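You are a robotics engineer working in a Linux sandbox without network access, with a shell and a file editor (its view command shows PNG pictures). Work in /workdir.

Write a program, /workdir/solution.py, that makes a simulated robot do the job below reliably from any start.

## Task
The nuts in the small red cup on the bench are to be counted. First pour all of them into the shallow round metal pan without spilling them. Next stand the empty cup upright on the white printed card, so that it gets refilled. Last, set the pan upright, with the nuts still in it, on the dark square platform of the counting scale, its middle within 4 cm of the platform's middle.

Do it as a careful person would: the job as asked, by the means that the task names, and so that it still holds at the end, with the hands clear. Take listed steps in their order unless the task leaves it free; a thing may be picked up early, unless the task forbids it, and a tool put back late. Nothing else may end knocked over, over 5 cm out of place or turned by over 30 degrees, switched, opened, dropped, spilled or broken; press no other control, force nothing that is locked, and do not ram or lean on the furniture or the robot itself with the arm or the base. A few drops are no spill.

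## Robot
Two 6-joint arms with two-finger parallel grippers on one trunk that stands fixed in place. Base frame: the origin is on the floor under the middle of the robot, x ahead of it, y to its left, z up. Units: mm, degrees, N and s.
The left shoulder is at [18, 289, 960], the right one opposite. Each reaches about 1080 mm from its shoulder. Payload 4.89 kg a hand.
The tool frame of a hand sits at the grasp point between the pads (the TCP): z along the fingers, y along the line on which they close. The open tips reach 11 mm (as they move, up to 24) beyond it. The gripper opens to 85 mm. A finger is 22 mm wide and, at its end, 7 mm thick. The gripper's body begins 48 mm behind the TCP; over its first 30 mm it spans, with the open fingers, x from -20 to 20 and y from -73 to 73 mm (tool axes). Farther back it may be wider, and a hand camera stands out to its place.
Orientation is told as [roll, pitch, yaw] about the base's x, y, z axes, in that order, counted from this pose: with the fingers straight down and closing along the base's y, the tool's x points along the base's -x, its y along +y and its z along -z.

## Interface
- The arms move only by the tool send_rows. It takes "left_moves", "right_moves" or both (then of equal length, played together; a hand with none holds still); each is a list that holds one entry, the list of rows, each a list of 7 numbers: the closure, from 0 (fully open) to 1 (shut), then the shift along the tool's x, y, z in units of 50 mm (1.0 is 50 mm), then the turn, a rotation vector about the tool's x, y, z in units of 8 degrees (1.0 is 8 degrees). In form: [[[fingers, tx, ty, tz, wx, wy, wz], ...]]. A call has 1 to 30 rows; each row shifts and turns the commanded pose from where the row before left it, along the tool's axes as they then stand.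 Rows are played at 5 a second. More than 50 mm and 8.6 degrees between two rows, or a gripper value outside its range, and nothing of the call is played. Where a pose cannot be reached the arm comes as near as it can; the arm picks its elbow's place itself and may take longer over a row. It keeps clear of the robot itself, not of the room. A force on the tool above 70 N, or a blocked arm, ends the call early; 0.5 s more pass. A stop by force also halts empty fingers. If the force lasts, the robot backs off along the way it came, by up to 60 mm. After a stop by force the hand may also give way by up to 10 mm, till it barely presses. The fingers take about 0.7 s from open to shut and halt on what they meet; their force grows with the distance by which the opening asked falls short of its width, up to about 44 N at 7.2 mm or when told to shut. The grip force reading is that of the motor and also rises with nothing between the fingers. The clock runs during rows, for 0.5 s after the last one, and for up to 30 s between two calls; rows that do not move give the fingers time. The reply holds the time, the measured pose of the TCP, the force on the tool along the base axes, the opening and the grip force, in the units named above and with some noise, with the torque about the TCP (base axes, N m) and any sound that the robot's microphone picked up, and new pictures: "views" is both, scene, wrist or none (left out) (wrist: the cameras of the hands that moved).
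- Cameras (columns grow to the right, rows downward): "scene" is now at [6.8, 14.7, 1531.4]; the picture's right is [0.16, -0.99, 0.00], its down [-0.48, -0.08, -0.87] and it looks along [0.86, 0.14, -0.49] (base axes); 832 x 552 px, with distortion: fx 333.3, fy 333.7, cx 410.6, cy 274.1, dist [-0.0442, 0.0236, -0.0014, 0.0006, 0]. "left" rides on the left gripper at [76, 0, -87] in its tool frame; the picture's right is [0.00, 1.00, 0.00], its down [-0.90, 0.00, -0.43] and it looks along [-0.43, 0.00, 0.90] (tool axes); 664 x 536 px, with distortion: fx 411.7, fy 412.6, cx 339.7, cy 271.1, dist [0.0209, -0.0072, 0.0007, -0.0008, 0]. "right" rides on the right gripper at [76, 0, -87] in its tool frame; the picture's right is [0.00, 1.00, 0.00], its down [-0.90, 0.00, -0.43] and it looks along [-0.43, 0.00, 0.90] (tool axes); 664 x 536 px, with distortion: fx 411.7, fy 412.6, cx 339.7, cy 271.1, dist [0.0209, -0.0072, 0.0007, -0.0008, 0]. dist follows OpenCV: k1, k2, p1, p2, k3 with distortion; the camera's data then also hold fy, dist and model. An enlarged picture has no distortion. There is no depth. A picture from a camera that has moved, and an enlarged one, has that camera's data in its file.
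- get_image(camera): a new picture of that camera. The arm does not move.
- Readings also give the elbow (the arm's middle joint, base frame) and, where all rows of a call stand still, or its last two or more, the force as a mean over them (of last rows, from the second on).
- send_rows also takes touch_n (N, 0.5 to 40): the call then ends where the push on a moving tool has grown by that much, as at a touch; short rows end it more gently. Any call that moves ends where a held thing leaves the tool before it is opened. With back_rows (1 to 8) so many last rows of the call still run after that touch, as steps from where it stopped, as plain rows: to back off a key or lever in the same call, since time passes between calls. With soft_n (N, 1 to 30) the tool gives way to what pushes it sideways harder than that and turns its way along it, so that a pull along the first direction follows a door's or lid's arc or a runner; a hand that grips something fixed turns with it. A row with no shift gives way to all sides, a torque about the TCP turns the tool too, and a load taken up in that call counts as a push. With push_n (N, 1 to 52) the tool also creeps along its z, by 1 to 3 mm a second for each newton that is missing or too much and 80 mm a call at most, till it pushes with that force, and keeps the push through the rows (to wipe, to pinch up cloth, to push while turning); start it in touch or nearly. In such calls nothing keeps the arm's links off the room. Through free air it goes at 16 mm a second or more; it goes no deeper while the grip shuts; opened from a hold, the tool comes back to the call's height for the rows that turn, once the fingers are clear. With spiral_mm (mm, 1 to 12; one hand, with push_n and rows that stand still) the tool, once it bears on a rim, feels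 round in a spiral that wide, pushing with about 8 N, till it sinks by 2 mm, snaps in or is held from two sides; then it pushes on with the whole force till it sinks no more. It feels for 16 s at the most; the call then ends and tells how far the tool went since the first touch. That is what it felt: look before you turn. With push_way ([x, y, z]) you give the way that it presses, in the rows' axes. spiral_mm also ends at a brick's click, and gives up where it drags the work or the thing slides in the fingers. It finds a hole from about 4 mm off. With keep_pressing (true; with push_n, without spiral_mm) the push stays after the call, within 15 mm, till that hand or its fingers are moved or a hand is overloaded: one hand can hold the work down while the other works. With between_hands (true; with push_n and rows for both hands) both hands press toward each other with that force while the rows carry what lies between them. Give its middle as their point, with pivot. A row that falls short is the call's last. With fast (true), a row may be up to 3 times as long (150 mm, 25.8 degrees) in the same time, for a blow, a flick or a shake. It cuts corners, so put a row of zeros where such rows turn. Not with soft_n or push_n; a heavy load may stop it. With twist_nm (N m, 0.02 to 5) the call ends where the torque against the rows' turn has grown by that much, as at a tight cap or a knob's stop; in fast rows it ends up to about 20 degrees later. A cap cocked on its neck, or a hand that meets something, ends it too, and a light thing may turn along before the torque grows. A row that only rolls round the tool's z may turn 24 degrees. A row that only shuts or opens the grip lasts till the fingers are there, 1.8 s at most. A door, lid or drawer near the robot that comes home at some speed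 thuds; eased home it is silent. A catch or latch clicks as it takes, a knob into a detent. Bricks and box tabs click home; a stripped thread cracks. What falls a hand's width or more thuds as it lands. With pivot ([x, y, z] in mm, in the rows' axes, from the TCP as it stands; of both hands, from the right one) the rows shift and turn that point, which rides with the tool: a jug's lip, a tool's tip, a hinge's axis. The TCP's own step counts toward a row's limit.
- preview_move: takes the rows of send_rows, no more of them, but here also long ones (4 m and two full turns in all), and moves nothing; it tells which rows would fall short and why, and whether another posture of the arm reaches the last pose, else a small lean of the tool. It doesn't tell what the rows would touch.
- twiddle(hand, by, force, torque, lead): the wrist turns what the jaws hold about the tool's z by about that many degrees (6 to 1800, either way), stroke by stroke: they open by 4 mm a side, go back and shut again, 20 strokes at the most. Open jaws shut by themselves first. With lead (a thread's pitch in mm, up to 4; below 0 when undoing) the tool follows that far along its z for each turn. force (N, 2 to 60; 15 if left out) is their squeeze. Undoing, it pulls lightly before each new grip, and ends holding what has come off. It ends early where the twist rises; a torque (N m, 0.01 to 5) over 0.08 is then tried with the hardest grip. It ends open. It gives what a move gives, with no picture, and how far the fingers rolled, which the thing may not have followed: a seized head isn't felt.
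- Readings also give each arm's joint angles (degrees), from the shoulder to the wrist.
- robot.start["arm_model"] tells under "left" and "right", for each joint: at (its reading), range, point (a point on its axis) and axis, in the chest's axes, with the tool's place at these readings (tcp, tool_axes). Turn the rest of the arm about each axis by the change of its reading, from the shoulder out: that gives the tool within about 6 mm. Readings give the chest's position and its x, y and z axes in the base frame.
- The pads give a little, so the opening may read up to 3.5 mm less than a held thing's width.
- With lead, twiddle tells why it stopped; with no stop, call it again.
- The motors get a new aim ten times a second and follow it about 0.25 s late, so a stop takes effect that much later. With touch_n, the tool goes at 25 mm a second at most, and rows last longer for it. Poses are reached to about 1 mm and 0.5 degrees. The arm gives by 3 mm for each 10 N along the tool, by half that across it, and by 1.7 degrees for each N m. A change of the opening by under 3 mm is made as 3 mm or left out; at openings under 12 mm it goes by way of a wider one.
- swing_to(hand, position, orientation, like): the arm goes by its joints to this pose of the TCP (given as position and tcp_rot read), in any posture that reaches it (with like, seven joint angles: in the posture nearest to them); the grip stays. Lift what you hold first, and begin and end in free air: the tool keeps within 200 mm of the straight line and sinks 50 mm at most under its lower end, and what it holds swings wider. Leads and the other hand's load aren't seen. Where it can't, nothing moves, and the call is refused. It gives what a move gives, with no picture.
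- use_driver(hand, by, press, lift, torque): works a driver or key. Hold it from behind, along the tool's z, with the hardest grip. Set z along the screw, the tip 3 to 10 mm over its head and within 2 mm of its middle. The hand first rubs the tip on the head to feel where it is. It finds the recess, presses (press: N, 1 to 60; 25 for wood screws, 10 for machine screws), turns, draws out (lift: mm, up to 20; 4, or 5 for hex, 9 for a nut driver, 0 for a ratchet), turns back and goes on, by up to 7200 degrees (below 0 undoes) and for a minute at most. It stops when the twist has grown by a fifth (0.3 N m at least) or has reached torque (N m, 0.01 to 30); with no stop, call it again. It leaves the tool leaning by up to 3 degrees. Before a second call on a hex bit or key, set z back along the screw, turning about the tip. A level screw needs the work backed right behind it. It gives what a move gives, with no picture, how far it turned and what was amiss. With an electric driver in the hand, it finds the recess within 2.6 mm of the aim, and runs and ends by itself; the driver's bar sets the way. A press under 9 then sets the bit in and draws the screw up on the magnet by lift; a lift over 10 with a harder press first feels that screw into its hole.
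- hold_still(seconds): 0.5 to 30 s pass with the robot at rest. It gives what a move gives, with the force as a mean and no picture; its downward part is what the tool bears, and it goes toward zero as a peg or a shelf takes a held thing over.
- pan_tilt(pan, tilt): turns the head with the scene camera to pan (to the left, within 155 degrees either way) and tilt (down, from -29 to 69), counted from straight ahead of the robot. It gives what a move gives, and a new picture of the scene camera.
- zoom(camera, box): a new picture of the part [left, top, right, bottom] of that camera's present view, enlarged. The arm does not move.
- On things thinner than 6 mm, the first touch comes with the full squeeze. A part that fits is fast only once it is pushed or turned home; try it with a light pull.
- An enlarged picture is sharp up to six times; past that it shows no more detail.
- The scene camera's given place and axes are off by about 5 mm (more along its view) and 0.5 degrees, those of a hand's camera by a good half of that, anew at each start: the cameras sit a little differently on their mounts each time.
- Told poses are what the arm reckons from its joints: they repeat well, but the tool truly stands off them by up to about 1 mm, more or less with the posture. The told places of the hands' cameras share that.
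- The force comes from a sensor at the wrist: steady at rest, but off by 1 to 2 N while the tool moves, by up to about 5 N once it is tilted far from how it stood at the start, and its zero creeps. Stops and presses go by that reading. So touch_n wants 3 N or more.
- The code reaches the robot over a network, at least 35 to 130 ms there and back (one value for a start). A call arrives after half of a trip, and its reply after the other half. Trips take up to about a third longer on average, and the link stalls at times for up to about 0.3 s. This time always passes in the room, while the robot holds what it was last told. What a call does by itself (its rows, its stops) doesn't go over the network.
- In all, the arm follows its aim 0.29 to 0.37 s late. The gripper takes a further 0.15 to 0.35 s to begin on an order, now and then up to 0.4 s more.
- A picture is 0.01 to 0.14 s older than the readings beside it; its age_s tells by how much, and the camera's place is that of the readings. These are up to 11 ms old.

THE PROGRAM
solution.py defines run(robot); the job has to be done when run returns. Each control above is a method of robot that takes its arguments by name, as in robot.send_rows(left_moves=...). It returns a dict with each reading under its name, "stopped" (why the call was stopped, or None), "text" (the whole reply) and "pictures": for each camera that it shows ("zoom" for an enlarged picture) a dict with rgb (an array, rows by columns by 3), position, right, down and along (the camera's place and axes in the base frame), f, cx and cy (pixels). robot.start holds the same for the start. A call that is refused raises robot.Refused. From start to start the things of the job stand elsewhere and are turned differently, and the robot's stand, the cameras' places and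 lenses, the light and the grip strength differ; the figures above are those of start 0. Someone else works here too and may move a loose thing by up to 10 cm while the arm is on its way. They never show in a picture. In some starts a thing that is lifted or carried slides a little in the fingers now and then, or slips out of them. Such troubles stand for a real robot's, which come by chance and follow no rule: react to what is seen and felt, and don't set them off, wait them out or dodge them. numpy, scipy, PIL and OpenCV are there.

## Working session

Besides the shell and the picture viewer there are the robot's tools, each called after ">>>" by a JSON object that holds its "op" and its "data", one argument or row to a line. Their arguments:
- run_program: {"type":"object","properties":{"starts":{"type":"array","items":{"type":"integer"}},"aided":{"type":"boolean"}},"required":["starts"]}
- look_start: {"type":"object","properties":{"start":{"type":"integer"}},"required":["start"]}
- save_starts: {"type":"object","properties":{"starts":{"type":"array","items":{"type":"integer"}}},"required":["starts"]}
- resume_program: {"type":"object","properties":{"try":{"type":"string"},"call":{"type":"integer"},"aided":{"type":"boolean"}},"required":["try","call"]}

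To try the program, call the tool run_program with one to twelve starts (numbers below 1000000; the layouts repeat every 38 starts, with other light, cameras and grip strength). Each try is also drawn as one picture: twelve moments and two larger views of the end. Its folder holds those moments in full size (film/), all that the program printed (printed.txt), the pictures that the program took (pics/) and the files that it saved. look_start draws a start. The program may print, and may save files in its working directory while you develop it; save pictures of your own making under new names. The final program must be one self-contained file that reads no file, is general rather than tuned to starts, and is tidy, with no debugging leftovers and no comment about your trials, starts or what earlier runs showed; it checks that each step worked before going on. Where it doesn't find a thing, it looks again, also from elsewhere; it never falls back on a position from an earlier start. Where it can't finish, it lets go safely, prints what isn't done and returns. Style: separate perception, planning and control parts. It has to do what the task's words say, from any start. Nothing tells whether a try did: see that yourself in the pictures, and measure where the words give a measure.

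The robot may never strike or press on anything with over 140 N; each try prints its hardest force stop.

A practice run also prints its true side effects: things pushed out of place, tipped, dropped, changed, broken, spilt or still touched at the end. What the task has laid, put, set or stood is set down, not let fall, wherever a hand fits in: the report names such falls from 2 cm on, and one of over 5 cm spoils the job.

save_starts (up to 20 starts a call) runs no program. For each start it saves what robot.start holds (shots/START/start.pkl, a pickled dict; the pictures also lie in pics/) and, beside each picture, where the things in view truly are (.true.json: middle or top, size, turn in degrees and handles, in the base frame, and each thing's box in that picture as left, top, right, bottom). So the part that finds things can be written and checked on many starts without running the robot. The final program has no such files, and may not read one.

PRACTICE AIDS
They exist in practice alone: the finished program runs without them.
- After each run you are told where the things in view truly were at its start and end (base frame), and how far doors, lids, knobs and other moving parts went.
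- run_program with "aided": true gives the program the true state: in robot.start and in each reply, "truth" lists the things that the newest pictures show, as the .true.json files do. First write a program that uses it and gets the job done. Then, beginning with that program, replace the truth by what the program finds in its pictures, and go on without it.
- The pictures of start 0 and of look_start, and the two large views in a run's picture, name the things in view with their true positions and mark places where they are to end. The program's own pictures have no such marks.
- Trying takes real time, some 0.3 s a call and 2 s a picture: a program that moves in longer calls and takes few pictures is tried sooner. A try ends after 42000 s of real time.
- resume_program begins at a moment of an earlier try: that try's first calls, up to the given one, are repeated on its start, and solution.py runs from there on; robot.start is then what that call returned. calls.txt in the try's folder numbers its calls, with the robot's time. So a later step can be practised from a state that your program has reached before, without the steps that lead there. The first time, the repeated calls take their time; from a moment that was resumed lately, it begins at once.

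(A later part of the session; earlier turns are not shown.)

```bash
cd /workdir/dev; wc -l p_*.py; cat build.sh; cat p_base.py
```

```text
  221 p_base.py
  118 p_ctrl.py
  311 p_plan.py
  454 p_see.py
    8 p_see0.py
  463 p_task.py
 1575 total
#!/bin/bash
cd /workdir/dev
if [ "$1" = final ]; then cat p_base.py p_see.py p_plan.py p_ctrl.py p_task.py | grep -v 'LOG.append' > ../solution.py
else cat p_base.py p_see.py p_plan.py p_ctrl.py p_task.py dbg.py $1 > ../solution.py; fi
python3 -m py_compile ../solution.py
"""Pour the nuts into the pan, stand the cup on the card, set the pan on the scale.

The right hand works the cup from the side; the left hand watches the pour and carries the pan
by its wall. Parts: geometry, perception, planning, control, and the job that ties them together.
Units are mm, degrees and N, in the robot's base frame unless said otherwise.
"""
from dataclasses import dataclass, replace
from functools import partial
from itertools import product, takewhile

import cv2
import numpy as np
from scipy import ndimage
from scipy.optimize import least_squares
from scipy.spatial.transform import Rotation


# =================================================================================================
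# The things of the job
# =================================================================================================

@dataclass(frozen=True)
class Vessel:
    """A round, open, slightly flared vessel. Its own frame sits in the middle of its foot."""
    name: str
    rim_radius: float
    foot_radius: float
    height: float
    grip_widths: tuple  # the least and the greatest opening of a hand that holds it

    def radius_at(self, height):
        return self.foot_radius + (self.rim_radius - self.foot_radius) * height / self.height

    def surface(self):
        """Points on the wall and under the foot."""
        walls = [ring(self.radius_at(h), h, 24) for h in np.linspace(0, self.height, 4)]
        return np.vstack(walls + [ring(self.foot_radius / 2, 0.0, 8)])

    @property
    def flare(self):
        return np.degrees(np.arctan2(self.rim_radius - self.foot_radius, self.height))


CUP = Vessel("cup", 35.0, 31.5, 75.0, (57.0, 72.0))
PAN = Vessel("pan", 75.0, 67.0, 50.0, (1.2, 7.5))
BENCH_Z = 860.0
CARD_SIZE = (127.0, 76.0)
CARD_Z = BENCH_Z + 2.0
PLATFORM_SIZE = (212.0, 191.0)
PLATFORM_Z = BENCH_Z + 72.0
PLATFORM_LIP = 9.0
SCALE_SIZE = (232.0, 256.0)
SCALE_HEIGHT = 62.0

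# The part of the room that the hands can work in: (least, greatest) x and y.
WORK_AREA = ((440.0, 1120.0), (-640.0, 680.0))


class Trouble(Exception):
    """A step cannot be done, or did not work."""


# =================================================================================================
# Geometry. A pose is a 4 x 4 matrix; most functions also take stacks of them.
# =================================================================================================

X, Y, Z = np.eye(3)
FINGERS_DOWN = np.diag([-1.0, 1.0, -1.0, 1.0])


def shift(vector):
    vector = np.asarray(vector, float)
    pose = np.broadcast_to(np.eye(4), vector.shape[:-1] + (4, 4)).copy()
    pose[..., :3, 3] = vector
    return pose


def turn(axis, degrees):
    degrees = np.asarray(degrees, float)
    pose = shift(np.zeros(degrees.shape + (3,)))
    vectors = np.radians(degrees).reshape(-1, 1) * axis
    pose[..., :3, :3] = Rotation.from_rotvec(vectors).as_matrix().reshape(degrees.shape + (3, 3))
    return pose


def place_of(pose):
    return pose[..., :3, 3]


def transform(pose, points):
    """The points (n x 3), given in the pose's frame, in the frame that the pose is given in."""
    return points @ np.swapaxes(pose[..., :3, :3], -1, -2) + place_of(pose)[..., None, :]


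def direction(azimuth):
    azimuth = np.radians(azimuth)
    return np.stack([np.cos(azimuth), np.sin(azimuth), np.zeros_like(azimuth)], -1)


def azimuth_of(vector):
    return np.degrees(np.arctan2(vector[..., 1], vector[..., 0]))


def level_distance(a, b):
    return np.linalg.norm((np.asarray(a) - b)[..., :2], axis=-1)


def at_height(place, z):
    return np.array([place[0], place[1], z])


def offsets_in(pose, points):
    """How far the points lie from the pose's origin along its x and its y."""
    return np.abs((points - place_of(pose)) @ pose[:3, :2])


def tilt_of(pose):
    return np.degrees(np.arccos(np.clip(pose[..., 2, 2], -1, 1)))


def ring(radius, height, count):
    return radius * direction(np.arange(count) * 360.0 / count) + height * Z


def rotation_between(a, b):
    """The rotation vector from pose a to pose b, in degrees about a's axes."""
    return Rotation.from_matrix(a[:3, :3].T @ b[:3, :3]).as_rotvec(degrees=True)


def box_corners(size, height):
    return np.array(list(product((-size[0] / 2, size[0] / 2), (-size[1] / 2, size[1] / 2),
                                 (0.0, height))))


def interpolate(waypoints, step, angle):
    """Poses along straight lines through the waypoints, without the first waypoint."""
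    poses = []
    for a, b in zip(waypoints[:-1], waypoints[1:]):
        way, rotation = place_of(b) - place_of(a), rotation_between(a, b)
        length = max(np.linalg.norm(way) / step, np.linalg.norm(rotation) / angle)
        count = max(1, int(np.ceil(length - 1e-6)))
        for part in np.arange(1, count + 1) / count:
            poses.append(shift(part * way) @ a @ turn(rotation, part))
    return np.array(poses)


def pose_from_reading(position, roll_pitch_yaw):
    pose = shift(position)
    pose[:3, :3] = Rotation.from_euler("xyz", roll_pitch_yaw, degrees=True).as_matrix()
    return pose @ FINGERS_DOWN


def orientation_reading(pose):
    return Rotation.from_matrix((pose @ FINGERS_DOWN)[:3, :3]).as_euler("xyz", degrees=True)


class Kinematics:
    """Closed-form joint angles of one arm, with its measures taken from the robot's arm model.

    The left arm is the mirror image of the right one. With the wrist flipped, a hand that points
    forward has its camera on top and the forearm above it.
    """

    TURNING = [0, 1, 3, 4, 5, 6]  # the third of the seven joint readings never moves

    def __init__(self, start, hand, flipped):
        model = start["arm_model"][hand]
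        self.mirror = np.array([1.0, -1.0 if hand == "left" else 1.0, 1.0])
        self.wrist_sign = -1.0 if flipped else 1.0
        self.low, self.high = np.array(model["range"])[self.TURNING].T
        base, shoulder, elbow, wrist1, wrist2, wrist3 = (
            np.array(model["point"])[self.TURNING] * self.mirror)
        along, across = direction(model["at"][0]), direction(model["at"][0] + 90.0)
        tcp = np.array(model["tcp"]) * self.mirror
        tool_z = np.array(model["tool_axes"])[2] * self.mirror
        self.base = base + np.array(start["chest position"]) * self.mirror
        self.upper = np.hypot((elbow - shoulder) @ along, (elbow - shoulder) @ Z)
        self.fore = np.hypot((wrist1 - elbow) @ along, (wrist1 - elbow) @ Z)
        self.forearm_offset = (wrist1 - base) @ across
        self.wrist_offset = (wrist2 - base) @ across
        self.tool_length = (tcp - wrist2) @ tool_z
        self.wrist_link = np.linalg.norm(np.cross(wrist3 - wrist2, tool_z))

    def solve(self, poses):
        """Joint angles, and points along the forearm and the wrist. Out of reach, the elbow is 0."""
        tool_x, tool_z = poses[..., :3, 0] * self.mirror, poses[..., :3, 2] * self.mirror
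        centre = place_of(poses) * self.mirror - self.tool_length * tool_z - self.base
        radius = np.hypot(centre[..., 0], centre[..., 1])
        q1 = azimuth_of(centre) - np.degrees(np.arcsin(np.minimum(self.wrist_offset / radius, 1)))
        along, across = direction(q1), direction(q1 + 90.0)
        q5 = self.wrist_sign * np.arccos(np.clip(np.sum(tool_z * across, -1), -1, 1))
        pitch = np.arctan2(self.wrist_sign * np.sum(tool_z * along, -1),
                           -self.wrist_sign * tool_z[..., 2])
        link = np.cos(pitch)[..., None] * along + np.sin(pitch)[..., None] * Z
        wrist2 = centre - self.wrist_link * link
        out, up = np.sum(wrist2 * along, -1), wrist2[..., 2]
        cosine = (out**2 + up**2 - self.upper**2 - self.fore**2) / (2 * self.upper * self.fore)
        q3 = np.arccos(np.clip(cosine, -1, 1))
        q2 = np.arctan2(out, up) - np.arctan2(self.fore * np.sin(q3),
                                              self.upper + self.fore * np.cos(q3))
        q6 = np.arctan2(-np.sum(np.cross(link, tool_x) * tool_z, -1), -np.sum(link * tool_x, -1))
        joints = np.stack([q1, *np.degrees([q2, q3, pitch + q2 + q3, q5, q6])], -1)
        middle = (self.low + self.high) / 2
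        joints = (joints - middle + 180.0) % 360.0 - 180.0 + middle

        wrist1 = wrist2 - (self.wrist_offset - self.forearm_offset) * across
        elbow = (self.upper * (np.sin(q2)[..., None] * along + np.cos(q2)[..., None] * Z)
                 + self.forearm_offset * across)
        points = [elbow + part * (wrist1 - elbow) for part in np.linspace(0.2, 1.0, 6)]
        points += [wrist1 - 20 * across, (wrist1 + wrist2) / 2, wrist2, (wrist2 + centre) / 2,
                   centre, centre - 20 * tool_z]
        return joints, (np.stack(points, -2) + self.base) * self.mirror

    def ease(self, joints):
        """How many degrees the joints keep from their stops, full stretch and a locked wrist."""
        stops = np.minimum(joints - self.low, self.high - joints).min(-1)
        wrist = np.abs(joints[..., 4])
        return np.minimum(stops, np.minimum(wrist - 15.0, 155.0 - wrist))

    def seven_joints(self, pose):
        return np.insert(self.solve(pose)[0], 2, 0.0).tolist()
```

```bash
cd /workdir/dev; cat p_see.py
```

```text
# =================================================================================================
# Perception
# =================================================================================================

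CELL = 5.0
GRID = np.stack(np.meshgrid(np.arange(*WORK_AREA[0], CELL), np.arange(*WORK_AREA[1], CELL),
                            indexing="ij"), -1)
RELIEF_TOP = 200.0
LOW_RELIEF = 10.0


class View:
    """A picture with its camera."""

    def __init__(self, picture):
        self.rgb = np.asarray(picture["rgb"], np.float32)
        self.position = np.asarray(picture["position"], float)
        self.axes = np.array([picture["right"], picture["down"], picture["along"]], float)
        self.focal = np.array([picture["f"], picture.get("fy", picture["f"])], float)
        self.centre = np.array([picture["cx"], picture["cy"]], float)
        self.distortion = np.asarray(picture.get("dist", np.zeros(5)), float)
        self.size = np.array(self.rgb.shape[1::-1])

    def project(self, points):
        local = (points - self.position) @ self.axes.T
        depth = np.maximum(local[..., 2], 1e-3)
        x, y = np.clip(local[..., 0] / depth, -2, 2), np.clip(local[..., 1] / depth, -2, 2)
        k1, k2, p1, p2, k3 = self.distortion
        r2 = x * x + y * y
        gain = np.maximum(1 + r2 * (k1 + r2 * (k2 + r2 * k3)), 0.7)
        bent = np.stack([x * gain + 2 * p1 * x * y + p2 * (r2 + 2 * x * x),
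                         y * gain + p1 * (r2 + 2 * y * y) + 2 * p2 * x * y], -1)
        return bent * self.focal + self.centre

    def shows(self, pixels, border=2):
        return np.all((pixels >= border) & (pixels < self.size - border), axis=-1)

    def pixels_per_mm(self, point):
        return self.focal[0] / max((point - self.position) @ self.axes[2], 1.0)

    def outline_mask(self, points, grow=0.0):
        """The pixels within the convex outline of the points, grown by so many mm."""
        mask = np.zeros(self.rgb.shape[:2], np.uint8)
        hull = cv2.convexHull(np.round(self.project(points)).astype(np.int32))
        cv2.fillConvexPoly(mask, hull, 1)
        if grow:
            width = max(1, round(2 * grow * self.pixels_per_mm(points.mean(0))))
            cv2.polylines(mask, [hull], True, 1, min(width, 200))
        return mask.astype(bool)


def sample(image, pixels):
    pixels = np.asarray(pixels, np.float32)
    return cv2.remap(image, pixels[..., 0], pixels[..., 1], cv2.INTER_LINEAR,
                     borderMode=cv2.BORDER_REPLICATE)


def blur(image, sigma):
    return cv2.GaussianBlur(image, (0, 0), sigma)


def redness(rgb):
    return (rgb[..., 0] - rgb[..., 1:].max(-1)) / (rgb[..., 0] + 12.0)


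class TopView:
    """A view, redrawn as the level plane at height z looks from straight above."""

    def __init__(self, view, z, step, near=None, reach=None):
        area = WORK_AREA if near is None else [(v - reach, v + reach) for v in near[:2]]
        xs, ys = (np.arange(low, high, step) for low, high in area)
        self.points = np.stack(np.meshgrid(xs, ys, [z], indexing="ij"), -1)[:, :, 0]
        self.step = step
        pixels = view.project(self.points)
        self.seen = view.shows(pixels, border=4)
        spread = 0.4 * step * view.pixels_per_mm(self.points[self.seen].mean(0)
                                                 if self.seen.any() else self.points[0, 0])
        self.rgb = sample(blur(view.rgb, max(spread, 0.6)), pixels)

    def edges(self, image, faint):
        """The gradient of the image's logarithm as x + iy, with all clear edges of length 1."""
        smooth = blur(np.log(image + 15.0), 1.0)
        gradient = np.gradient(smooth, axis=0) + 1j * np.gradient(smooth, axis=1)
        return gradient / np.hypot(np.abs(gradient), faint) * self.seen

    def correlate(self, field, outline, weights):
        """At each cell, the mean of field times weight over the outline laid around that cell."""
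        cells = outline[:, :2] / self.step
        half = int(np.abs(cells).max()) + 2
        kernel = np.zeros((2 * half + 1, 2 * half + 1), complex)
        corner = np.floor(cells).astype(int)
        for offset in product((0, 1), repeat=2):
            share = np.prod(1 - np.abs(corner + offset - cells), axis=1)
            np.add.at(kernel, tuple((corner + offset + half).T), share * weights / len(weights))
        parts = [cv2.filter2D(np.float32(part(field)), -1, np.float32(part(kernel)),
                              borderType=cv2.BORDER_CONSTANT) for part in (np.real, np.imag)]
        return parts[0] + parts[1]

    def peak(self, score):
        """The place of the best score, finer than a cell, and that score."""
        inner = score[1:-1, 1:-1]
        i, j = np.add(np.unravel_index(inner.argmax(), inner.shape), 1)
        point = self.points[i, j].copy()
        for axis, (before, here, after) in enumerate((score[i - 1:i + 2, j], score[i, j - 1:j + 2])):
            bend = min(before - 2 * here + after, -1e-6)
            point[axis] += self.step * np.clip((before - after) / (2 * bend), -0.5, 0.5)
        return point, float(score[i, j])


def circle_score(top, radius):
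    """How much of a circle of about that radius shows around each cell: 1 for all of it."""
    edges = top.edges(top.rgb.mean(-1), faint=0.015)**2
    normals = ring(1.0, 0.0, 180)
    weights = (normals[:, 0] + 1j * normals[:, 1])**2
    return np.max([top.correlate(edges, normals * (radius + change), weights)
                   for change in (-2.0, -0.5, 1.0)], axis=0)


def believable(top, best_within, near, sure, likely):
    """The best match, or None. A clear one counts anywhere, a partly hidden one only where the
    thing is expected. best_within gives a match and its score for a mask of cells."""
    match, best = best_within(np.ones_like(top.seen))
    LOG.append((sure, best))
    if best >= sure:
        return match
    if near is None:
        return None
    match, local = best_within(level_distance(top.points, near) < 15.0)
    LOG.append(('local', local))
    return match if local >= max(likely, 0.75 * best) else None


def floor_under_pan(places, platform):
    """The height at which a pan would stand at these places: on bench, platform or its lip."""
    if platform is None:
        return np.full(places.shape[:-1], BENCH_Z)
    inside = (np.divide(PLATFORM_SIZE, 2) - offsets_in(platform, places)).min(-1)
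    return np.select([inside > PAN.foot_radius - 2, inside > -10],
                     [PLATFORM_Z, PLATFORM_Z + PLATFORM_LIP], BENCH_Z)


def find_pan(view, near=None, platform=None):
    """The middle of the pan's foot, found by the circles of its rim and its foot; or None."""
    top = TopView(view, BENCH_Z, 1.5, near, 220.0)
    floors = floor_under_pan(top.points, platform)
    score = np.zeros(floors.shape)
    for floor in np.unique(floors):
        rim, foot = (circle_score(TopView(view, floor + height, 1.5, near, 220.0), radius)
                     for height, radius in ((PAN.height, PAN.rim_radius), (1.0, PAN.foot_radius)))
        score += (floors == floor) * (0.6 * rim + 0.4 * ndimage.maximum_filter(foot, 3))
    point = believable(top, lambda mask: top.peak(score * mask), near, 0.6, 0.4)
    return None if point is None else at_height(point, floor_under_pan(point, platform))


def find_rectangle(top, edges, allowed, size, hidden=None):
    """The rectangle of that size with the most edges rising inward: its pose and score.

    Where the outline runs through hidden cells, it gets the benefit of the doubt.
    """
    outline, inward = [], []
    for normal, (across, along) in ((X, size), (-X, size), (Y, size[::-1]), (-Y, size[::-1])):
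        steps = np.arange(-along / 2 + 3, along / 2 - 2, top.step)[:, None]
        outline.append(normal * across / 2 + steps * np.cross(Z, normal))
        inward.append(np.full(len(steps), -normal[0] - 1j * normal[1]))
    outline, inward = np.vstack(outline), np.concatenate(inward)

    def best_at(yaw):
        turned = transform(turn(Z, yaw), outline)
        score = top.correlate(edges, turned, inward * np.exp(1j * np.radians(yaw)))
        if hidden is not None:
            score += 0.8 * top.correlate(hidden, turned, np.ones(len(turned)))
        point, best = top.peak(score * allowed)
        return point, yaw, best

    rough = max(map(best_at, np.arange(0.0, 180.0, 4.0)), key=lambda found: found[2])
    point, yaw, best = max(map(best_at, rough[1] + np.arange(-2.0, 2.1)), key=lambda found: found[2])
    return shift(point) @ turn(Z, yaw), best


def hue_of(rgb):
    """Blue and green against red, whatever the brightness."""
    logs = np.log(rgb + 8.0)
    return logs[..., :0:-1] - logs[..., :1]


def bench_colour(view):
    """The bench is the bluest of the large, light surfaces in the middle of the work area."""
    top = TopView(view, BENCH_Z, 5.0, np.mean(WORK_AREA, axis=1), 330.0)
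    colours = top.rgb[top.seen & (top.rgb.mean(-1) > 60)]
    if len(colours) < 2:
        return np.full(3, 128.0)
    blueness = hue_of(colours)[:, 0]
    return np.median(colours[blueness >= np.percentile(blueness, 50)], axis=0)


def find_card(view, near=None, cup=None):
    """The card's pose, found as a white rectangle on the bench, also behind a cup; or None."""
    top = TopView(view, CARD_Z, 2.0, near, 220.0)
    white = top.rgb[..., 0] > 1.15 * bench_colour(view)[0]
    white &= redness(top.rgb) < 0.2
    allowed = cv2.blur(np.float32(white & top.seen), (55, 55)) > 0.08
    edges = top.edges(top.rgb[..., ::2].mean(-1), faint=0.02)
    hidden = None
    if cup is not None:
        covered = np.float32(view.outline_mask(cup + CUP.surface(), grow=2.0))
        hidden = sample(covered, view.project(top.points)) * top.seen
        edges *= 1 - hidden
    return believable(top, lambda mask: find_rectangle(top, edges, allowed & mask, CARD_SIZE, hidden),
                      near, 0.8, 0.35 if cup is None else 0.6)


def find_platform(view, near=None):
    """The pose of the scale's platform, found as a dark rectangle inside its lip; or None."""
    top = TopView(view, PLATFORM_Z + PLATFORM_LIP, 3.0, near, 250.0)
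    brightness = top.rgb.mean(-1)
    dark = (brightness < 0.85 * bench_colour(view).mean()) & (redness(top.rgb) < 0.35)
    allowed = cv2.blur(np.float32(dark & top.seen), (50, 50)) > 0.7
    edges = -top.edges(brightness, faint=0.03)
    pose = believable(top, lambda mask: find_rectangle(top, edges, allowed & mask, PLATFORM_SIZE),
                      near, 0.7, 0.45)
    return None if pose is None else shift(-PLATFORM_LIP * Z) @ pose


def cup_outline(view, pose):
    """Points on the cup's outline in the view, in its own frame, with a point outside of each.

    They lie on the far part of the rim and on the upper part of the wall's two sides.
    """
    camera = transform(np.linalg.inv(pose), view.position[None])[0]
    grazing = np.degrees(np.arccos(min(CUP.radius_at(camera[2]) / np.hypot(*camera[:2]), 1.0)))
    azimuths = list(azimuth_of(camera) + np.linspace(grazing + 4, 356 - grazing, 50))
    heights = [CUP.height - 0.6] * len(azimuths)
    if grazing > 20:
        for side, height in product((1, -1), np.linspace(CUP.height - 30, CUP.height - 4, 6)):
            azimuths.append(azimuth_of(camera) + side * grazing)
            heights.append(height)
    outward, heights = direction(np.array(azimuths)), np.array(heights)[:, None]
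    points = outward * CUP.radius_at(heights) + heights * Z
    along = np.where(heights > CUP.height - 1, np.cross(Z, outward), Z)
    return points, along, outward


def fit_cup(view, pose_for, guess, spread, reaches):
    """Fits the cup's outline to the edge of its red. Returns the pose and the share that fits."""
    red = blur(np.clip(redness(blur(view.rgb, 0.8)), 0.1, 0.55), 0.8)
    values, spread = np.array(guess, float), np.array(spread, float)
    for reach in reaches:
        pose = pose_for(values)
        points, along, outward = cup_outline(view, pose)
        pixels = view.project(transform(pose, points))
        tangents = view.project(transform(pose, points + along)) - pixels
        normals = tangents[:, ::-1] * [1, -1] / np.linalg.norm(tangents, axis=1, keepdims=True)
        outside = view.project(transform(pose, points + outward)) - pixels
        normals *= np.sign(np.sum(normals * outside, axis=1, keepdims=True))
        scale = view.pixels_per_mm(transform(pose, points).mean(0))
        offsets = np.arange(-reach * scale - 2, reach * scale + 2.1, 0.5)
        profiles = sample(red, pixels[:, None] + offsets[:, None] * normals[:, None])
        drops = profiles[:, :-4] - profiles[:, 4:]
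        found = (drops.max(1) > 0.04) & view.shows(pixels)
        if found.sum() < 12:
            return pose, 0.0
        edges = pixels + offsets[2:-2][drops.argmax(1), None] * normals

        def misses(trial):
            gaps = np.sum((view.project(transform(pose_for(trial), points)) - edges) * normals, 1)
            return np.concatenate([gaps[found], (trial - guess) / spread])

        fit = least_squares(misses, values, loss="cauchy", f_scale=max(1.0, 0.15 * reach * scale))
        values = fit.x
    fitting = np.abs(fit.fun[:found.sum()]) < max(1.2, 0.7 * scale)
    return pose_for(values), fitting.sum() / len(points)


def find_cup(view, near=None):
    """The middle of the foot of the cup, standing upright on the bench; or None."""
    top = TopView(view, BENCH_Z + CUP.height, 2.0, near, 180.0)
    red = np.clip((redness(top.rgb) - 0.2) / 0.2, 0, 1) * top.seen
    inside, outside = (top.correlate(red, ring(CUP.rim_radius + change, 0.0, 90), np.ones(90))
                       for change in (-3.0, 6.0))
    point, best = top.peak(np.where(inside > 0.6, inside - outside, 0.0))
    if best < 0.3:
        LOG.append(('cup', best))
        return None
    pose, share = fit_cup(view, shift, point - CUP.height * Z, (50, 50, 1.5), (8, 4, 2))
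    LOG.append(('cup', best, share))
    return at_height(place_of(pose), BENCH_Z) if share > 0.45 else None


def held_cup(view, tool, grasp):
    """The grasp as the hand's own camera shows it, or None if the cup is not in the hand.

    Between the pads the cup can slide along its axis and along the fingers, and turn about the
    line on which they close.
    """
    def pose_for(values):
        along_axis, forward, sideways, pitch = values
        moved = turn(Y, pitch) @ np.linalg.inv(grasp) @ shift([forward, sideways, along_axis])
        return tool @ moved

    red = blur(np.clip(redness(view.rgb), 0.1, 0.55), 2.0)

    def contrast(values):
        pose = pose_for(values)
        points, _, outward = cup_outline(view, pose)
        inside, outside = (view.project(transform(pose, points + side * outward)[None])
                           for side in (-3.0, 3.0))
        return np.mean((sample(red, inside) - sample(red, outside)) * view.shows(outside))

    fits = []
    for pitch in (0.0, 12.0):
        guesses = product(np.arange(-36.0, 31.0, 4.0), np.arange(-16.0, 21.0, 4.0), [0.0], [pitch])
        fits.append(fit_cup(view, pose_for, max(guesses, key=contrast), (30, 20, 5, 4), (5, 3, 1.5)))
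    pose, share = max(fits, key=lambda fit: fit[1])
    LOG.append(('held', share))
    return np.linalg.inv(leaned_to_floor(view, pose)) @ tool if share > 0.5 else None


def leaned_to_floor(view, cup):
    """The cup's pose, leaned about its mouth if its bare floor clearly shows elsewhere.

    Seen from nearly straight above, the rim alone does not tell how the cup leans.
    """
    leans = np.arange(-30.0, 31.0)
    poses = cup @ shift(CUP.height * Z) @ turn(Y, leans) @ shift(-CUP.height * Z)
    mouth = np.float32(mouth_mask(view, cup))
    score = np.zeros(len(leans))
    for radius in CUP.foot_radius - np.arange(1.0, 4.0):
        floor = ring(radius, 2.5, 60)
        shown = sample(mouth, view.project(transform(poses, floor)))
        agreement = circle_agreement(view, poses, floor, 2.0, faint=0.005) * shown
        score = np.maximum(score, agreement.sum(1) / np.maximum(shown.sum(1), 36))
    best = score.argmax()
    LOG.append(('floor', leans[best], score[best]))
    return poses[best] if score[best] > 0.45 and abs(leans[best]) > 6 else cup


def mouth_mask(view, cup):
    return view.outline_mask(transform(cup, ring(CUP.rim_radius - 4.5, CUP.height, 40)))


def circle_agreement(view, poses, points, tolerance, faint):
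    """For points on circles around the poses' z: how well an edge runs along, from -1 to 1."""
    grey = blur(np.log(view.rgb.mean(-1) + 15.0), 1.2)
    gradient = np.gradient(grey, axis=1) + 1j * np.gradient(grey, axis=0)
    edges = (gradient / np.hypot(np.abs(gradient), faint))**2
    pixels = view.project(transform(poses, points))
    found = sample(blur(np.float32(np.dstack([edges.real, edges.imag])), tolerance), pixels)
    tangents = (view.project(transform(poses @ turn(Z, 1.0), points)) - pixels) @ [1, 1j]
    normals = -(tangents / np.maximum(np.abs(tangents), 1e-9))**2
    return (found[..., 0] * normals.real + found[..., 1] * normals.imag) * view.shows(pixels)


def nuts_in_cup(view, cup):
    """Whether anything that is not red shows through the mouth of the cup at that pose."""
    rgb = blur(view.rgb, 2.0)
    grey = mouth_mask(view, cup) & (rgb[..., 1:].min(-1) > 0.62 * rgb[..., 0]) & (rgb.mean(-1) > 14)
    grey = cv2.morphologyEx(np.uint8(grey), cv2.MORPH_OPEN, np.ones((7, 7), np.uint8))
    LOG.append(('nuts', int(grey.sum())))
    return grey.sum() > 120


def held_pan(view, tool, grasp):
    """The grasp as the hand's own camera shows it, or None if the pan is not in the hand.

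    The circles of the rim and of the floor are laid over the picture's edges for all the ways in
    which the wall can sit between the pads.
    """
    circles = np.vstack([ring(PAN.rim_radius - 0.7, PAN.height, 60),
                         ring(PAN.foot_radius - 1.2, 2.0, 40)])
    weights = np.where(circles[:, 2] > 10, 1.0, 0.7)

    def poses_for(values):
        slide, yaw, roll, sag, across = values.T
        moved = shift(slide[:, None] * Z + across[:, None] * Y)
        return tool @ moved @ turn(Z, yaw) @ turn(Y, roll) @ turn(X, sag) @ np.linalg.inv(grasp)

    steps, spread = np.array([2.0, 3.0, 3.0, 2.5, 1.5]), np.array([60.0, 40.0, 25.0, 15.0, 8.0])
    values = np.array(list(product(range(-10, 17), range(-5, 6), range(-5, 6), (-1, 0, 1), [0])))
    values = values * steps
    nudges = np.array(list(product((-1, 0, 1), repeat=5)))
    for sigma, part in ((5.0, 0.6), (3.5, 0.5), (2.5, 0.35), (1.5, 0.25), (1.0, 0.15), (1.0, 0.1)):
        agreement = circle_agreement(view, poses_for(values), circles, sigma, faint=0.015)
        score = np.average(agreement, axis=1, weights=weights)
        score *= 1 - 0.5 * np.sum((values / spread)**2, axis=1)
        leaders = values[np.argsort(-score)[:25]]
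        values = (leaders[:, None] + part * steps * nudges).reshape(-1, 5)
    LOG.append(('heldpan', score.max(), leaders[0].round(1).tolist()))
    return np.linalg.inv(poses_for(leaders[:1])[0]) @ tool if score.max() > 0.15 else None


def bare_bench(view):
    """The pixels that have the bench's colour, in light or in shade."""
    rgb, bench = blur(view.rgb, 1.5), bench_colour(view)
    off_hue = hue_of(rgb) - hue_of(bench)
    brightness = rgb.mean(-1) / bench.mean()
    bare = (np.abs(off_hue).max(-1) < 0.085) & (brightness > 0.45) & (brightness < 1.45)
    return cv2.morphologyEx(np.uint8(bare), cv2.MORPH_OPEN, np.ones((5, 5), np.uint8)) > 0


def bench_relief(views, known, platform):
    """How high the things that stay on the bench may reach, and which cells lie on the bench.

    A cell is taken where some view shows a strange thing on it and none shows bare bench. What
    stands there ends below the first line of sight over it that meets bare bench. The first view
    has to show the whole work area; known holds, for each view, the outlines that are not strange.
    """
    levels = np.arange(0.0, RELIEF_TOP, CELL)
    columns = np.concatenate([np.broadcast_to(GRID[:, :, None], GRID.shape[:2] + (len(levels), 2)),
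                              np.broadcast_to(BENCH_Z + levels[:, None],
                                              GRID.shape[:2] + (len(levels), 1))], axis=-1)
    heights = np.full(GRID.shape[:2], RELIEF_TOP)
    strange = np.zeros(GRID.shape[:2], bool)
    on_bench = None
    for view, outlines in zip(views, known):
        explained = np.any([view.outline_mask(points, grow=12.0) for points in outlines], axis=0)
        kinds = np.where(explained, 1, np.where(bare_bench(view), 2, 3))
        pixels = view.project(columns)
        column, row = np.moveaxis(np.clip(np.round(pixels), 0, view.size - 1).astype(int), -1, 0)
        kinds = np.where(view.shows(pixels), kinds[row, column], 0)
        bare = kinds == 2
        heights = np.minimum(heights, np.where(bare.any(-1), levels[bare.argmax(-1)], RELIEF_TOP))
        strange |= kinds[..., 0] == 3
        if on_bench is None:
            on_bench = bench_top(bare[..., 0], np.isin(kinds[..., 0], (1, 2)))
    heights = np.where(strange & on_bench, heights, 0.0)
    heights = ndimage.grey_closing(ndimage.grey_opening(heights, size=4), size=11)

    local = offsets_in(platform, columns[:, :, 0])
    for size, height in ((SCALE_SIZE, SCALE_HEIGHT),
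                         (PLATFORM_SIZE, PLATFORM_Z + PLATFORM_LIP - BENCH_Z),
                         (np.subtract(PLATFORM_SIZE, 14), PLATFORM_Z - BENCH_Z)):
        heights[np.all(local <= np.divide(size, 2), axis=-1)] = height
    return heights, on_bench


def bench_top(bare, passable):
    """The cells within the outline of the largest stretch of bare bench."""
    labels, count = ndimage.label(ndimage.binary_opening(passable, iterations=2))
    if count == 0 or not bare.any():
        raise Trouble("the bench is not in sight")
    largest = 1 + np.argmax(ndimage.sum(bare, labels, np.arange(1, count + 1)))
    cells = np.argwhere((labels == largest) & bare)[:, ::-1].astype(np.int32)
    mask = cv2.fillConvexPoly(np.zeros(bare.shape, np.uint8), cv2.convexHull(cells), 1)
    return ndimage.binary_erosion(mask, iterations=2, border_value=1)


def finger_outlines(view, camera):
    """Points around each open finger of the hand that took the view; camera is in its frame."""
    pose = shift(view.position)
    pose[:3, :3] = view.axes.T
    corners = np.array(list(product((-14.0, 14.0), (42.0, 74.0), (-45.0, 8.0))))
    return [transform(pose @ np.linalg.inv(camera), corners * [1, side, 1]) for side in (1, -1)]
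```

```bash
cd /workdir/dev; cat p_plan.py
```

```text
# =================================================================================================
# Planning
# =================================================================================================

FULL_OPENING = 85.0
CUP_WIDTH = 66.0
LINK_RADIUS = 44.0
LEAST_EASE = 6.0       # degrees that every joint keeps in hand
SLIDE_ALLOWANCE = 26.0  # room under a carried thing, which may slide down in the fingers
CARRY_HEIGHT = 34.0


def hand_spheres(opening):
    """Spheres (x, y, z, radius; tool frame) that cover the hand at this opening."""
    tip = np.interp(opening, [0, 30, 66, 85], [24, 22, 17, 11])
    widest = np.interp(opening, [0, 30, 85], [50, 55, 62])
    spheres = [(78, 0, -97, 20), (52, 0, -115, 9), (-42, 0, -94, 17), (-42, 0, -110, 17)]
    spheres += [(0, 0, z, 40) for z in range(-115, -230, -25)]
    spheres += [(0, y, -72, 20) for y in (-24, 0, 24)]
    for side in (-1, 1):
        spheres += [(x, side * (opening / 2 + 4), tip - back, 4)
                    for x in (-7, 7) for back in (4, 14, 24, 34)]
        knuckle, joint = np.array([opening / 2 + 19, tip - 46]), np.array([widest, tip - 97])
        for part in np.linspace(0, 1, 4):
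            y, z = knuckle + part * (joint - knuckle)
            spheres += [(x, side * y, z, 10) for x in (-7, 7)]
    return np.array(spheres, float)


def loaded_hand(opening, vessel, grasp):
    """Spheres of the hand and of what it holds. A grasp is the tool's pose in the vessel's frame."""
    load = transform(np.linalg.inv(grasp), vessel.surface())
    return np.vstack([hand_spheres(opening), np.column_stack([load, np.zeros(len(load))])])


def vessel_distance(vessel, foot, points, filled_to):
    """Distance of the points from the wall of a standing vessel and from what it is filled with."""
    radial, height = level_distance(points, foot), points[..., 2] - foot[2]
    wall = vessel.radius_at(np.clip(height, 0, vessel.height))
    to_wall = np.hypot(radial - wall, np.maximum(height - vessel.height, 0))
    return np.where(radial < wall, np.minimum(to_wall, height - filled_to), to_wall)


@dataclass(frozen=True)
class World:
    """What is in the way: the bench with all that stays on it, and the vessels that stand there."""
    field: np.ndarray   # distance from the relief, on the relief's grid and upward from the bench
    free: np.ndarray    # for each cell, how far the bare bench reaches around it
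    cup: np.ndarray = None
    pan: np.ndarray = None

    @classmethod
    def from_relief(cls, heights, on_bench):
        levels = np.arange(0.0, RELIEF_TOP + 60.0, CELL)
        field = ndimage.distance_transform_edt(levels > heights[..., None], sampling=CELL)
        free = ndimage.distance_transform_edt(on_bench & (heights < LOW_RELIEF), sampling=CELL)
        return cls(field.astype(np.float32), free)

    def distance(self, points):
        index = np.moveaxis((points - [WORK_AREA[0][0], WORK_AREA[1][0], BENCH_Z]) / CELL, -1, 0)
        distance = ndimage.map_coordinates(self.field, index, order=1, mode="nearest")
        distance = distance + np.maximum(index[2] - self.field.shape[2], 0) * CELL
        distance = np.minimum(distance, points[..., 2] - BENCH_Z)
        if self.cup is not None:
            distance = np.minimum(distance, vessel_distance(CUP, self.cup, points, CUP.height))
        if self.pan is not None:
            distance = np.minimum(distance, vessel_distance(PAN, self.pan, points, 0.0))
        return distance


class Planner:
    """Chooses grasps and paths for one arm."""

    def __init__(self, kinematics):
        self.kinematics = kinematics

    def judge(self, world, poses, spheres):
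        """For each pose: the least gap to the world, and the joints' ease."""
        joints, links = self.kinematics.solve(poses)
        hand_gap = (world.distance(transform(poses, spheres[:, :3])) - spheres[:, 3]).min(-1)
        link_gap = world.distance(links).min(-1) - LINK_RADIUS
        return np.minimum(hand_gap, link_gap), self.kinematics.ease(joints)

    def can_follow(self, poses):
        joints = self.kinematics.solve(poses)[0]
        smooth = np.abs(np.diff(joints, axis=0)).max(initial=0) < 40
        return smooth and self.kinematics.ease(joints).min() > LEAST_EASE / 2

    def route(self, world, start, goal, spheres, low=False):
        """Waypoints of a way that keeps clear of the world, by at least what its two ends keep.

        A low way follows the bench and rises only over what it must, so that a fall stays short.
        """
        line = np.array([start, *interpolate([start, goal], 11.0, 2.5)])
        bow = np.sin(np.linspace(0, np.pi, len(line)))[:, None]
        if low:
            line[:, 2, 3] = min(start[2, 3], goal[2, 3])
        ends = np.array([start, goal])
        end_gaps = self.judge(world, ends, spheres)[0]
        rises, steps = np.arange(0.0, 260.0, 5.0), np.arange(len(line))
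        options = []
        for detour in (0.0, 50.0, 100.0):
            poses = shift(rises[:, None] * Z)[:, None] @ shift(-detour * bow * X) @ line
            from_ends = np.linalg.norm(place_of(poses)[..., None, :] - place_of(ends), axis=-1)
            wanted = (end_gaps - 3 + np.maximum(from_ends - 60, 0) / 4).min(-1)
            gaps = self.judge(world, poses, spheres)[0]
            fits = free_from_above(gaps >= np.minimum(wanted, SLIDE_ALLOWANCE))
            if not fits[-1].all():
                continue
            level = (fits.argmax(0) - 4 * np.abs(steps[:, None] - steps)).max(1)
            way = poses[level, steps]
            if self.can_follow(way):
                waypoints = [*way[:-1:2], way[-1], goal] if detour or low or level.any() else [goal]
                options.append((rises[level].max() + 1.5 * detour, waypoints))
                if not level.any():
                    break
        if not options:
            raise Trouble("there is no free way for the hand")
        return min(options, key=lambda option: option[0])[1]


def free_from_above(fits):
    """For poses at rising heights (first axis): whether each one fits, and all above it."""
    return np.logical_and.accumulate(fits[::-1], axis=0)[::-1]


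def aimed(orientation, camera, target, distance):
    """The tool so turned, and placed so that its camera (a pose in its frame) faces the target."""
    seen = place_of(orientation @ camera @ shift(distance * Z))
    return shift(target - seen) @ orientation


def free_places(world, vessel, keep_off, toward):
    """Places of bare bench for the vessel, apart from the (place, distance) pairs in keep_off.
    Those nearest to toward come first."""
    roomy = world.free[::3, ::3] > vessel.rim_radius + 12.0
    places = np.column_stack([GRID[::3, ::3][roomy], np.full(roomy.sum(), BENCH_Z)])
    for place, distance in keep_off:
        places = places[level_distance(places, place) > distance]
    return places[np.argsort(level_distance(places, toward))]


def best_heading(foot, headings, score, now):
    """The upright pose on that place with the best score, and little turned from the pose now."""
    score = score - 0.02 * np.abs((headings - azimuth_of(now[:3, 0]) + 180) % 360 - 180)
    return shift(foot) @ turn(Z, headings[score.argmax()]) if np.isfinite(score.max()) else None


def side_grasp(pitch, height):
    """The tool in the cup's frame: it points along x and down by pitch, with its camera on top."""
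    return shift(height * Z) @ turn(Z, 180) @ FINGERS_DOWN @ turn(Y, 90 - pitch) @ shift(-5 * Z)


@dataclass(frozen=True)
class Pour:
    tilts: np.ndarray
    cups: np.ndarray    # the cup's pose at each tilt, were its lip on the bench
    poses: np.ndarray   # the tool's pose at each tilt
    grasp: np.ndarray
    cost: float

    def between(self, first, last):
        """The poses from one tilt on to another, in either order."""
        low, high = sorted((first, last))
        chosen = self.poses[(self.tilts >= low) & (self.tilts <= high)]
        return list(chosen if first <= last else chosen[::-1])


class CupPlanner(Planner):
    GRASPS = ((25, 38), (25, 46), (35, 42), (45, 44))   # pitch and height, the best first
    HEADINGS = np.arange(-60.0, 101.0, 5.0)
    TILTS = np.arange(0.0, 141.0, 10.0)
    LIP_HEIGHTS = np.arange(60.0, 181.0, 5.0)
    LIP_SETBACK = 30.0          # the nuts leave with some speed, so the lip stays short of the middle
    HIGHEST_POUR = 100.0
    OPENING = FULL_OPENING
    SAFE_GRASP_HEIGHTS = (22.0, 57.0)

    @staticmethod
    def stations(tool):
        """Where the hand stops on its way in to a side grasp: above the cup's height, just short of
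        the cup, and around it."""
        return [shift(35 * Z) @ tool @ shift(-110 * Z), tool @ shift(-45 * Z), tool]

    def headings(self, world, foot, grasp):
        """The open hand around a cup that stands there, at each heading, and a score for each."""
        tools = shift(foot) @ turn(Z, self.HEADINGS) @ grasp
        way_in = [tools @ shift(-back * Z) for back in (0, 15, 30, 45, 70)]
        way_in = np.stack(way_in + self.stations(tools)[:1], axis=1)
        gap, ease = self.judge(replace(world, cup=None), way_in, hand_spheres(FULL_OPENING))
        gap, ease = gap.min(1), ease.min(1)
        score = np.minimum(gap, 18) + 0.15 * np.minimum(ease, 45) + 0.02 * ease
        return tools, np.where((gap > 1) & (ease > LEAST_EASE), score, -np.inf)

    def grasps(self, world, foot):
        """Ways to take the cup, as (tool pose, grasp), the best first."""
        found = []
        for rank, (pitch, height) in enumerate(self.GRASPS):
            grasp = side_grasp(pitch, height)
            tools, score = self.headings(world, foot, grasp)
            if np.isfinite(score.max()):
                found.append((score.max() - 3 * rank, tools[score.argmax()], grasp))
        return [entry[1:] for entry in sorted(found, key=lambda entry: -entry[0])]

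    def standing(self, world, foot, grasp, now):
        """The held cup's pose on that place, such that the hand can leave again; or None."""
        raised = shift(max(self.SAFE_GRASP_HEIGHTS[0] + 4 - grasp[2, 3], 0) * Z) @ grasp
        score = self.headings(world, foot, raised)[1]
        return best_heading(foot, self.HEADINGS, score, now)

    def pour(self, world, grasp):
        """The pour into world.pan that has the lip lowest, or None.

        The cup turns about its lip. The way that it pours, and where on its rim the lip lies as
        seen from the hand, are searched; for each tilt, the lip is as low as all gaps allow.
        """
        heading = azimuth_of(world.pan - self.kinematics.base)
        from_lip = shift(-CUP.rim_radius * X - CUP.height * Z)
        options = []
        for side, aside, swerve in product((1, -1), (55, 65, 75, 85), range(-40, 41, 10)):
            lip = shift(world.pan) @ turn(Z, heading + swerve + side * aside)
            lip = lip @ shift(-self.LIP_SETBACK * X)
            cups = lip @ turn(Y, self.TILTS) @ from_lip @ turn(Z, -side * aside)
            option = self.lowest_pour(world, cups, grasp)
            if option is not None:
                options.append(option)
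        return min(options, key=lambda option: option.cost, default=None)

    def lowest_pour(self, world, cups, grasp):
        poses = shift(self.LIP_HEIGHTS[:, None] * Z)[:, None] @ cups @ grasp
        if self.kinematics.ease(self.kinematics.solve(poses)[0]).max(0).min() < LEAST_EASE:
            return None
        gap, ease = self.judge(world, poses, loaded_hand(CUP_WIDTH, CUP, grasp))
        wanted = np.interp(self.TILTS, [40, 90], [SLIDE_ALLOWANCE, 12.0])
        fits = free_from_above(gap >= wanted)
        if not fits.any(0).all():
            return None
        level, each = fits.argmax(0), np.arange(len(self.TILTS))
        level[1:-1] = np.maximum(level[1:-1], (level[:-2] + level[2:]) // 2)
        heights, ease = self.LIP_HEIGHTS[level], ease[level, each].min()
        running = heights[(self.TILTS >= 90) & (self.TILTS <= 120)]
        if ease < LEAST_EASE or running.max() > self.HIGHEST_POUR:
            return None
        if not self.can_follow(poses[level, each]):
            return None
        cost = running.mean() + 0.2 * heights[-2:].mean() - 0.4 * min(ease, 30)
        return Pour(self.TILTS, cups, poses[level, each], grasp, cost)


def wall_grasp(depth, slant, camera_side):
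    """The tool in the pan's frame, pinching the wall at x, with the tips so deep under the rim.

    The fingers lie along the flared wall, slanted in its plane to give the arm more reach.
    """
    height = PAN.height - depth + 24.0
    wall = shift((PAN.radius_at(height) - 2.0) * X + height * Z) @ turn(Y, PAN.flare)
    return wall @ turn(Z, 90 * camera_side) @ FINGERS_DOWN @ turn(Y, slant)


class PanPlanner(Planner):
    AZIMUTHS = np.arange(0.0, 360.0, 10.0)
    DEPTH = 38.0
    BACK_OFF = 75.0
    OPENING = 30.0
    SAFE_GRASP_HEIGHTS = (20.0, 50.0)

    @classmethod
    def stations(cls, tool):
        """Where the hand stops on its way in to a pinch: over the wall, and astride it."""
        return [tool @ shift(-cls.BACK_OFF * Z), tool]

    def azimuths(self, world, foot, grasp, rise):
        """The tool at each azimuth around a pan that stands there, and a score for each."""
        tools = shift(foot) @ turn(Z, self.AZIMUTHS) @ grasp
        way_in = tools[:, None] @ shift(-np.linspace(0, self.BACK_OFF, 4)[:, None] * Z)
        poses = np.concatenate([way_in, (shift(rise * Z) @ tools)[:, None]], axis=1)
        gap, ease = self.judge(replace(world, pan=None), poses, hand_spheres(self.OPENING))
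        gap, ease = gap.min(1), ease.min(1)
        score = np.minimum(gap, 15) + 0.3 * np.minimum(ease, 35) + 0.02 * ease
        return tools, np.where((gap > 2) & (ease > LEAST_EASE), score, -np.inf)

    def standing(self, world, foot, grasp, now):
        """The held pan's pose on that place, such that the hand can leave again; or None."""
        score = self.azimuths(world, foot, grasp, CARRY_HEIGHT)[1]
        return best_heading(foot, self.AZIMUTHS, score, now)

    def viewpoint(self, camera, target, azimuths):
        """A pose high over the bench from which the hand's camera looks down on the target."""
        for distance, azimuth in product((500.0, 560.0, 640.0), azimuths):
            lean = np.interp(distance, [500, 640], [10, 25])
            pose = aimed(turn(Z, azimuth) @ turn(Y, -lean) @ FINGERS_DOWN, camera, target, distance)
            if self.kinematics.ease(self.kinematics.solve(pose)[0]) > 2 * LEAST_EASE:
                return pose
        raise Trouble("the left hand cannot get a view of that place")

    def transfers(self, world, goal):
        """Ways to bring world.pan to the goal, as (tool at the pan, heading at the goal, grasp)."""
        top = max(world.pan[2], goal[2]) + CARRY_HEIGHT + PLATFORM_LIP
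        swing = np.abs((self.AZIMUTHS[:, None] - self.AZIMUTHS + 180) % 360 - 180)
        found = []
        for slant, side in product((0, 12, -12, 22, -22), (1, -1)):
            grasp = wall_grasp(self.DEPTH, slant, side)
            picks, pick_score = self.azimuths(world, world.pan, grasp, top - world.pan[2])
            put_score = self.azimuths(world, goal, grasp, top - goal[2])[1]
            score = pick_score[:, None] + put_score - 0.03 * swing - 0.2 * abs(slant)
            score[swing > 100] = -np.inf
            for i in np.flatnonzero(np.isfinite(score.max(1))):
                found.append((score[i].max(), picks[i], self.AZIMUTHS[score[i].argmax()], grasp))
        return [entry[1:] for entry in sorted(found, key=lambda entry: -entry[0])]
```

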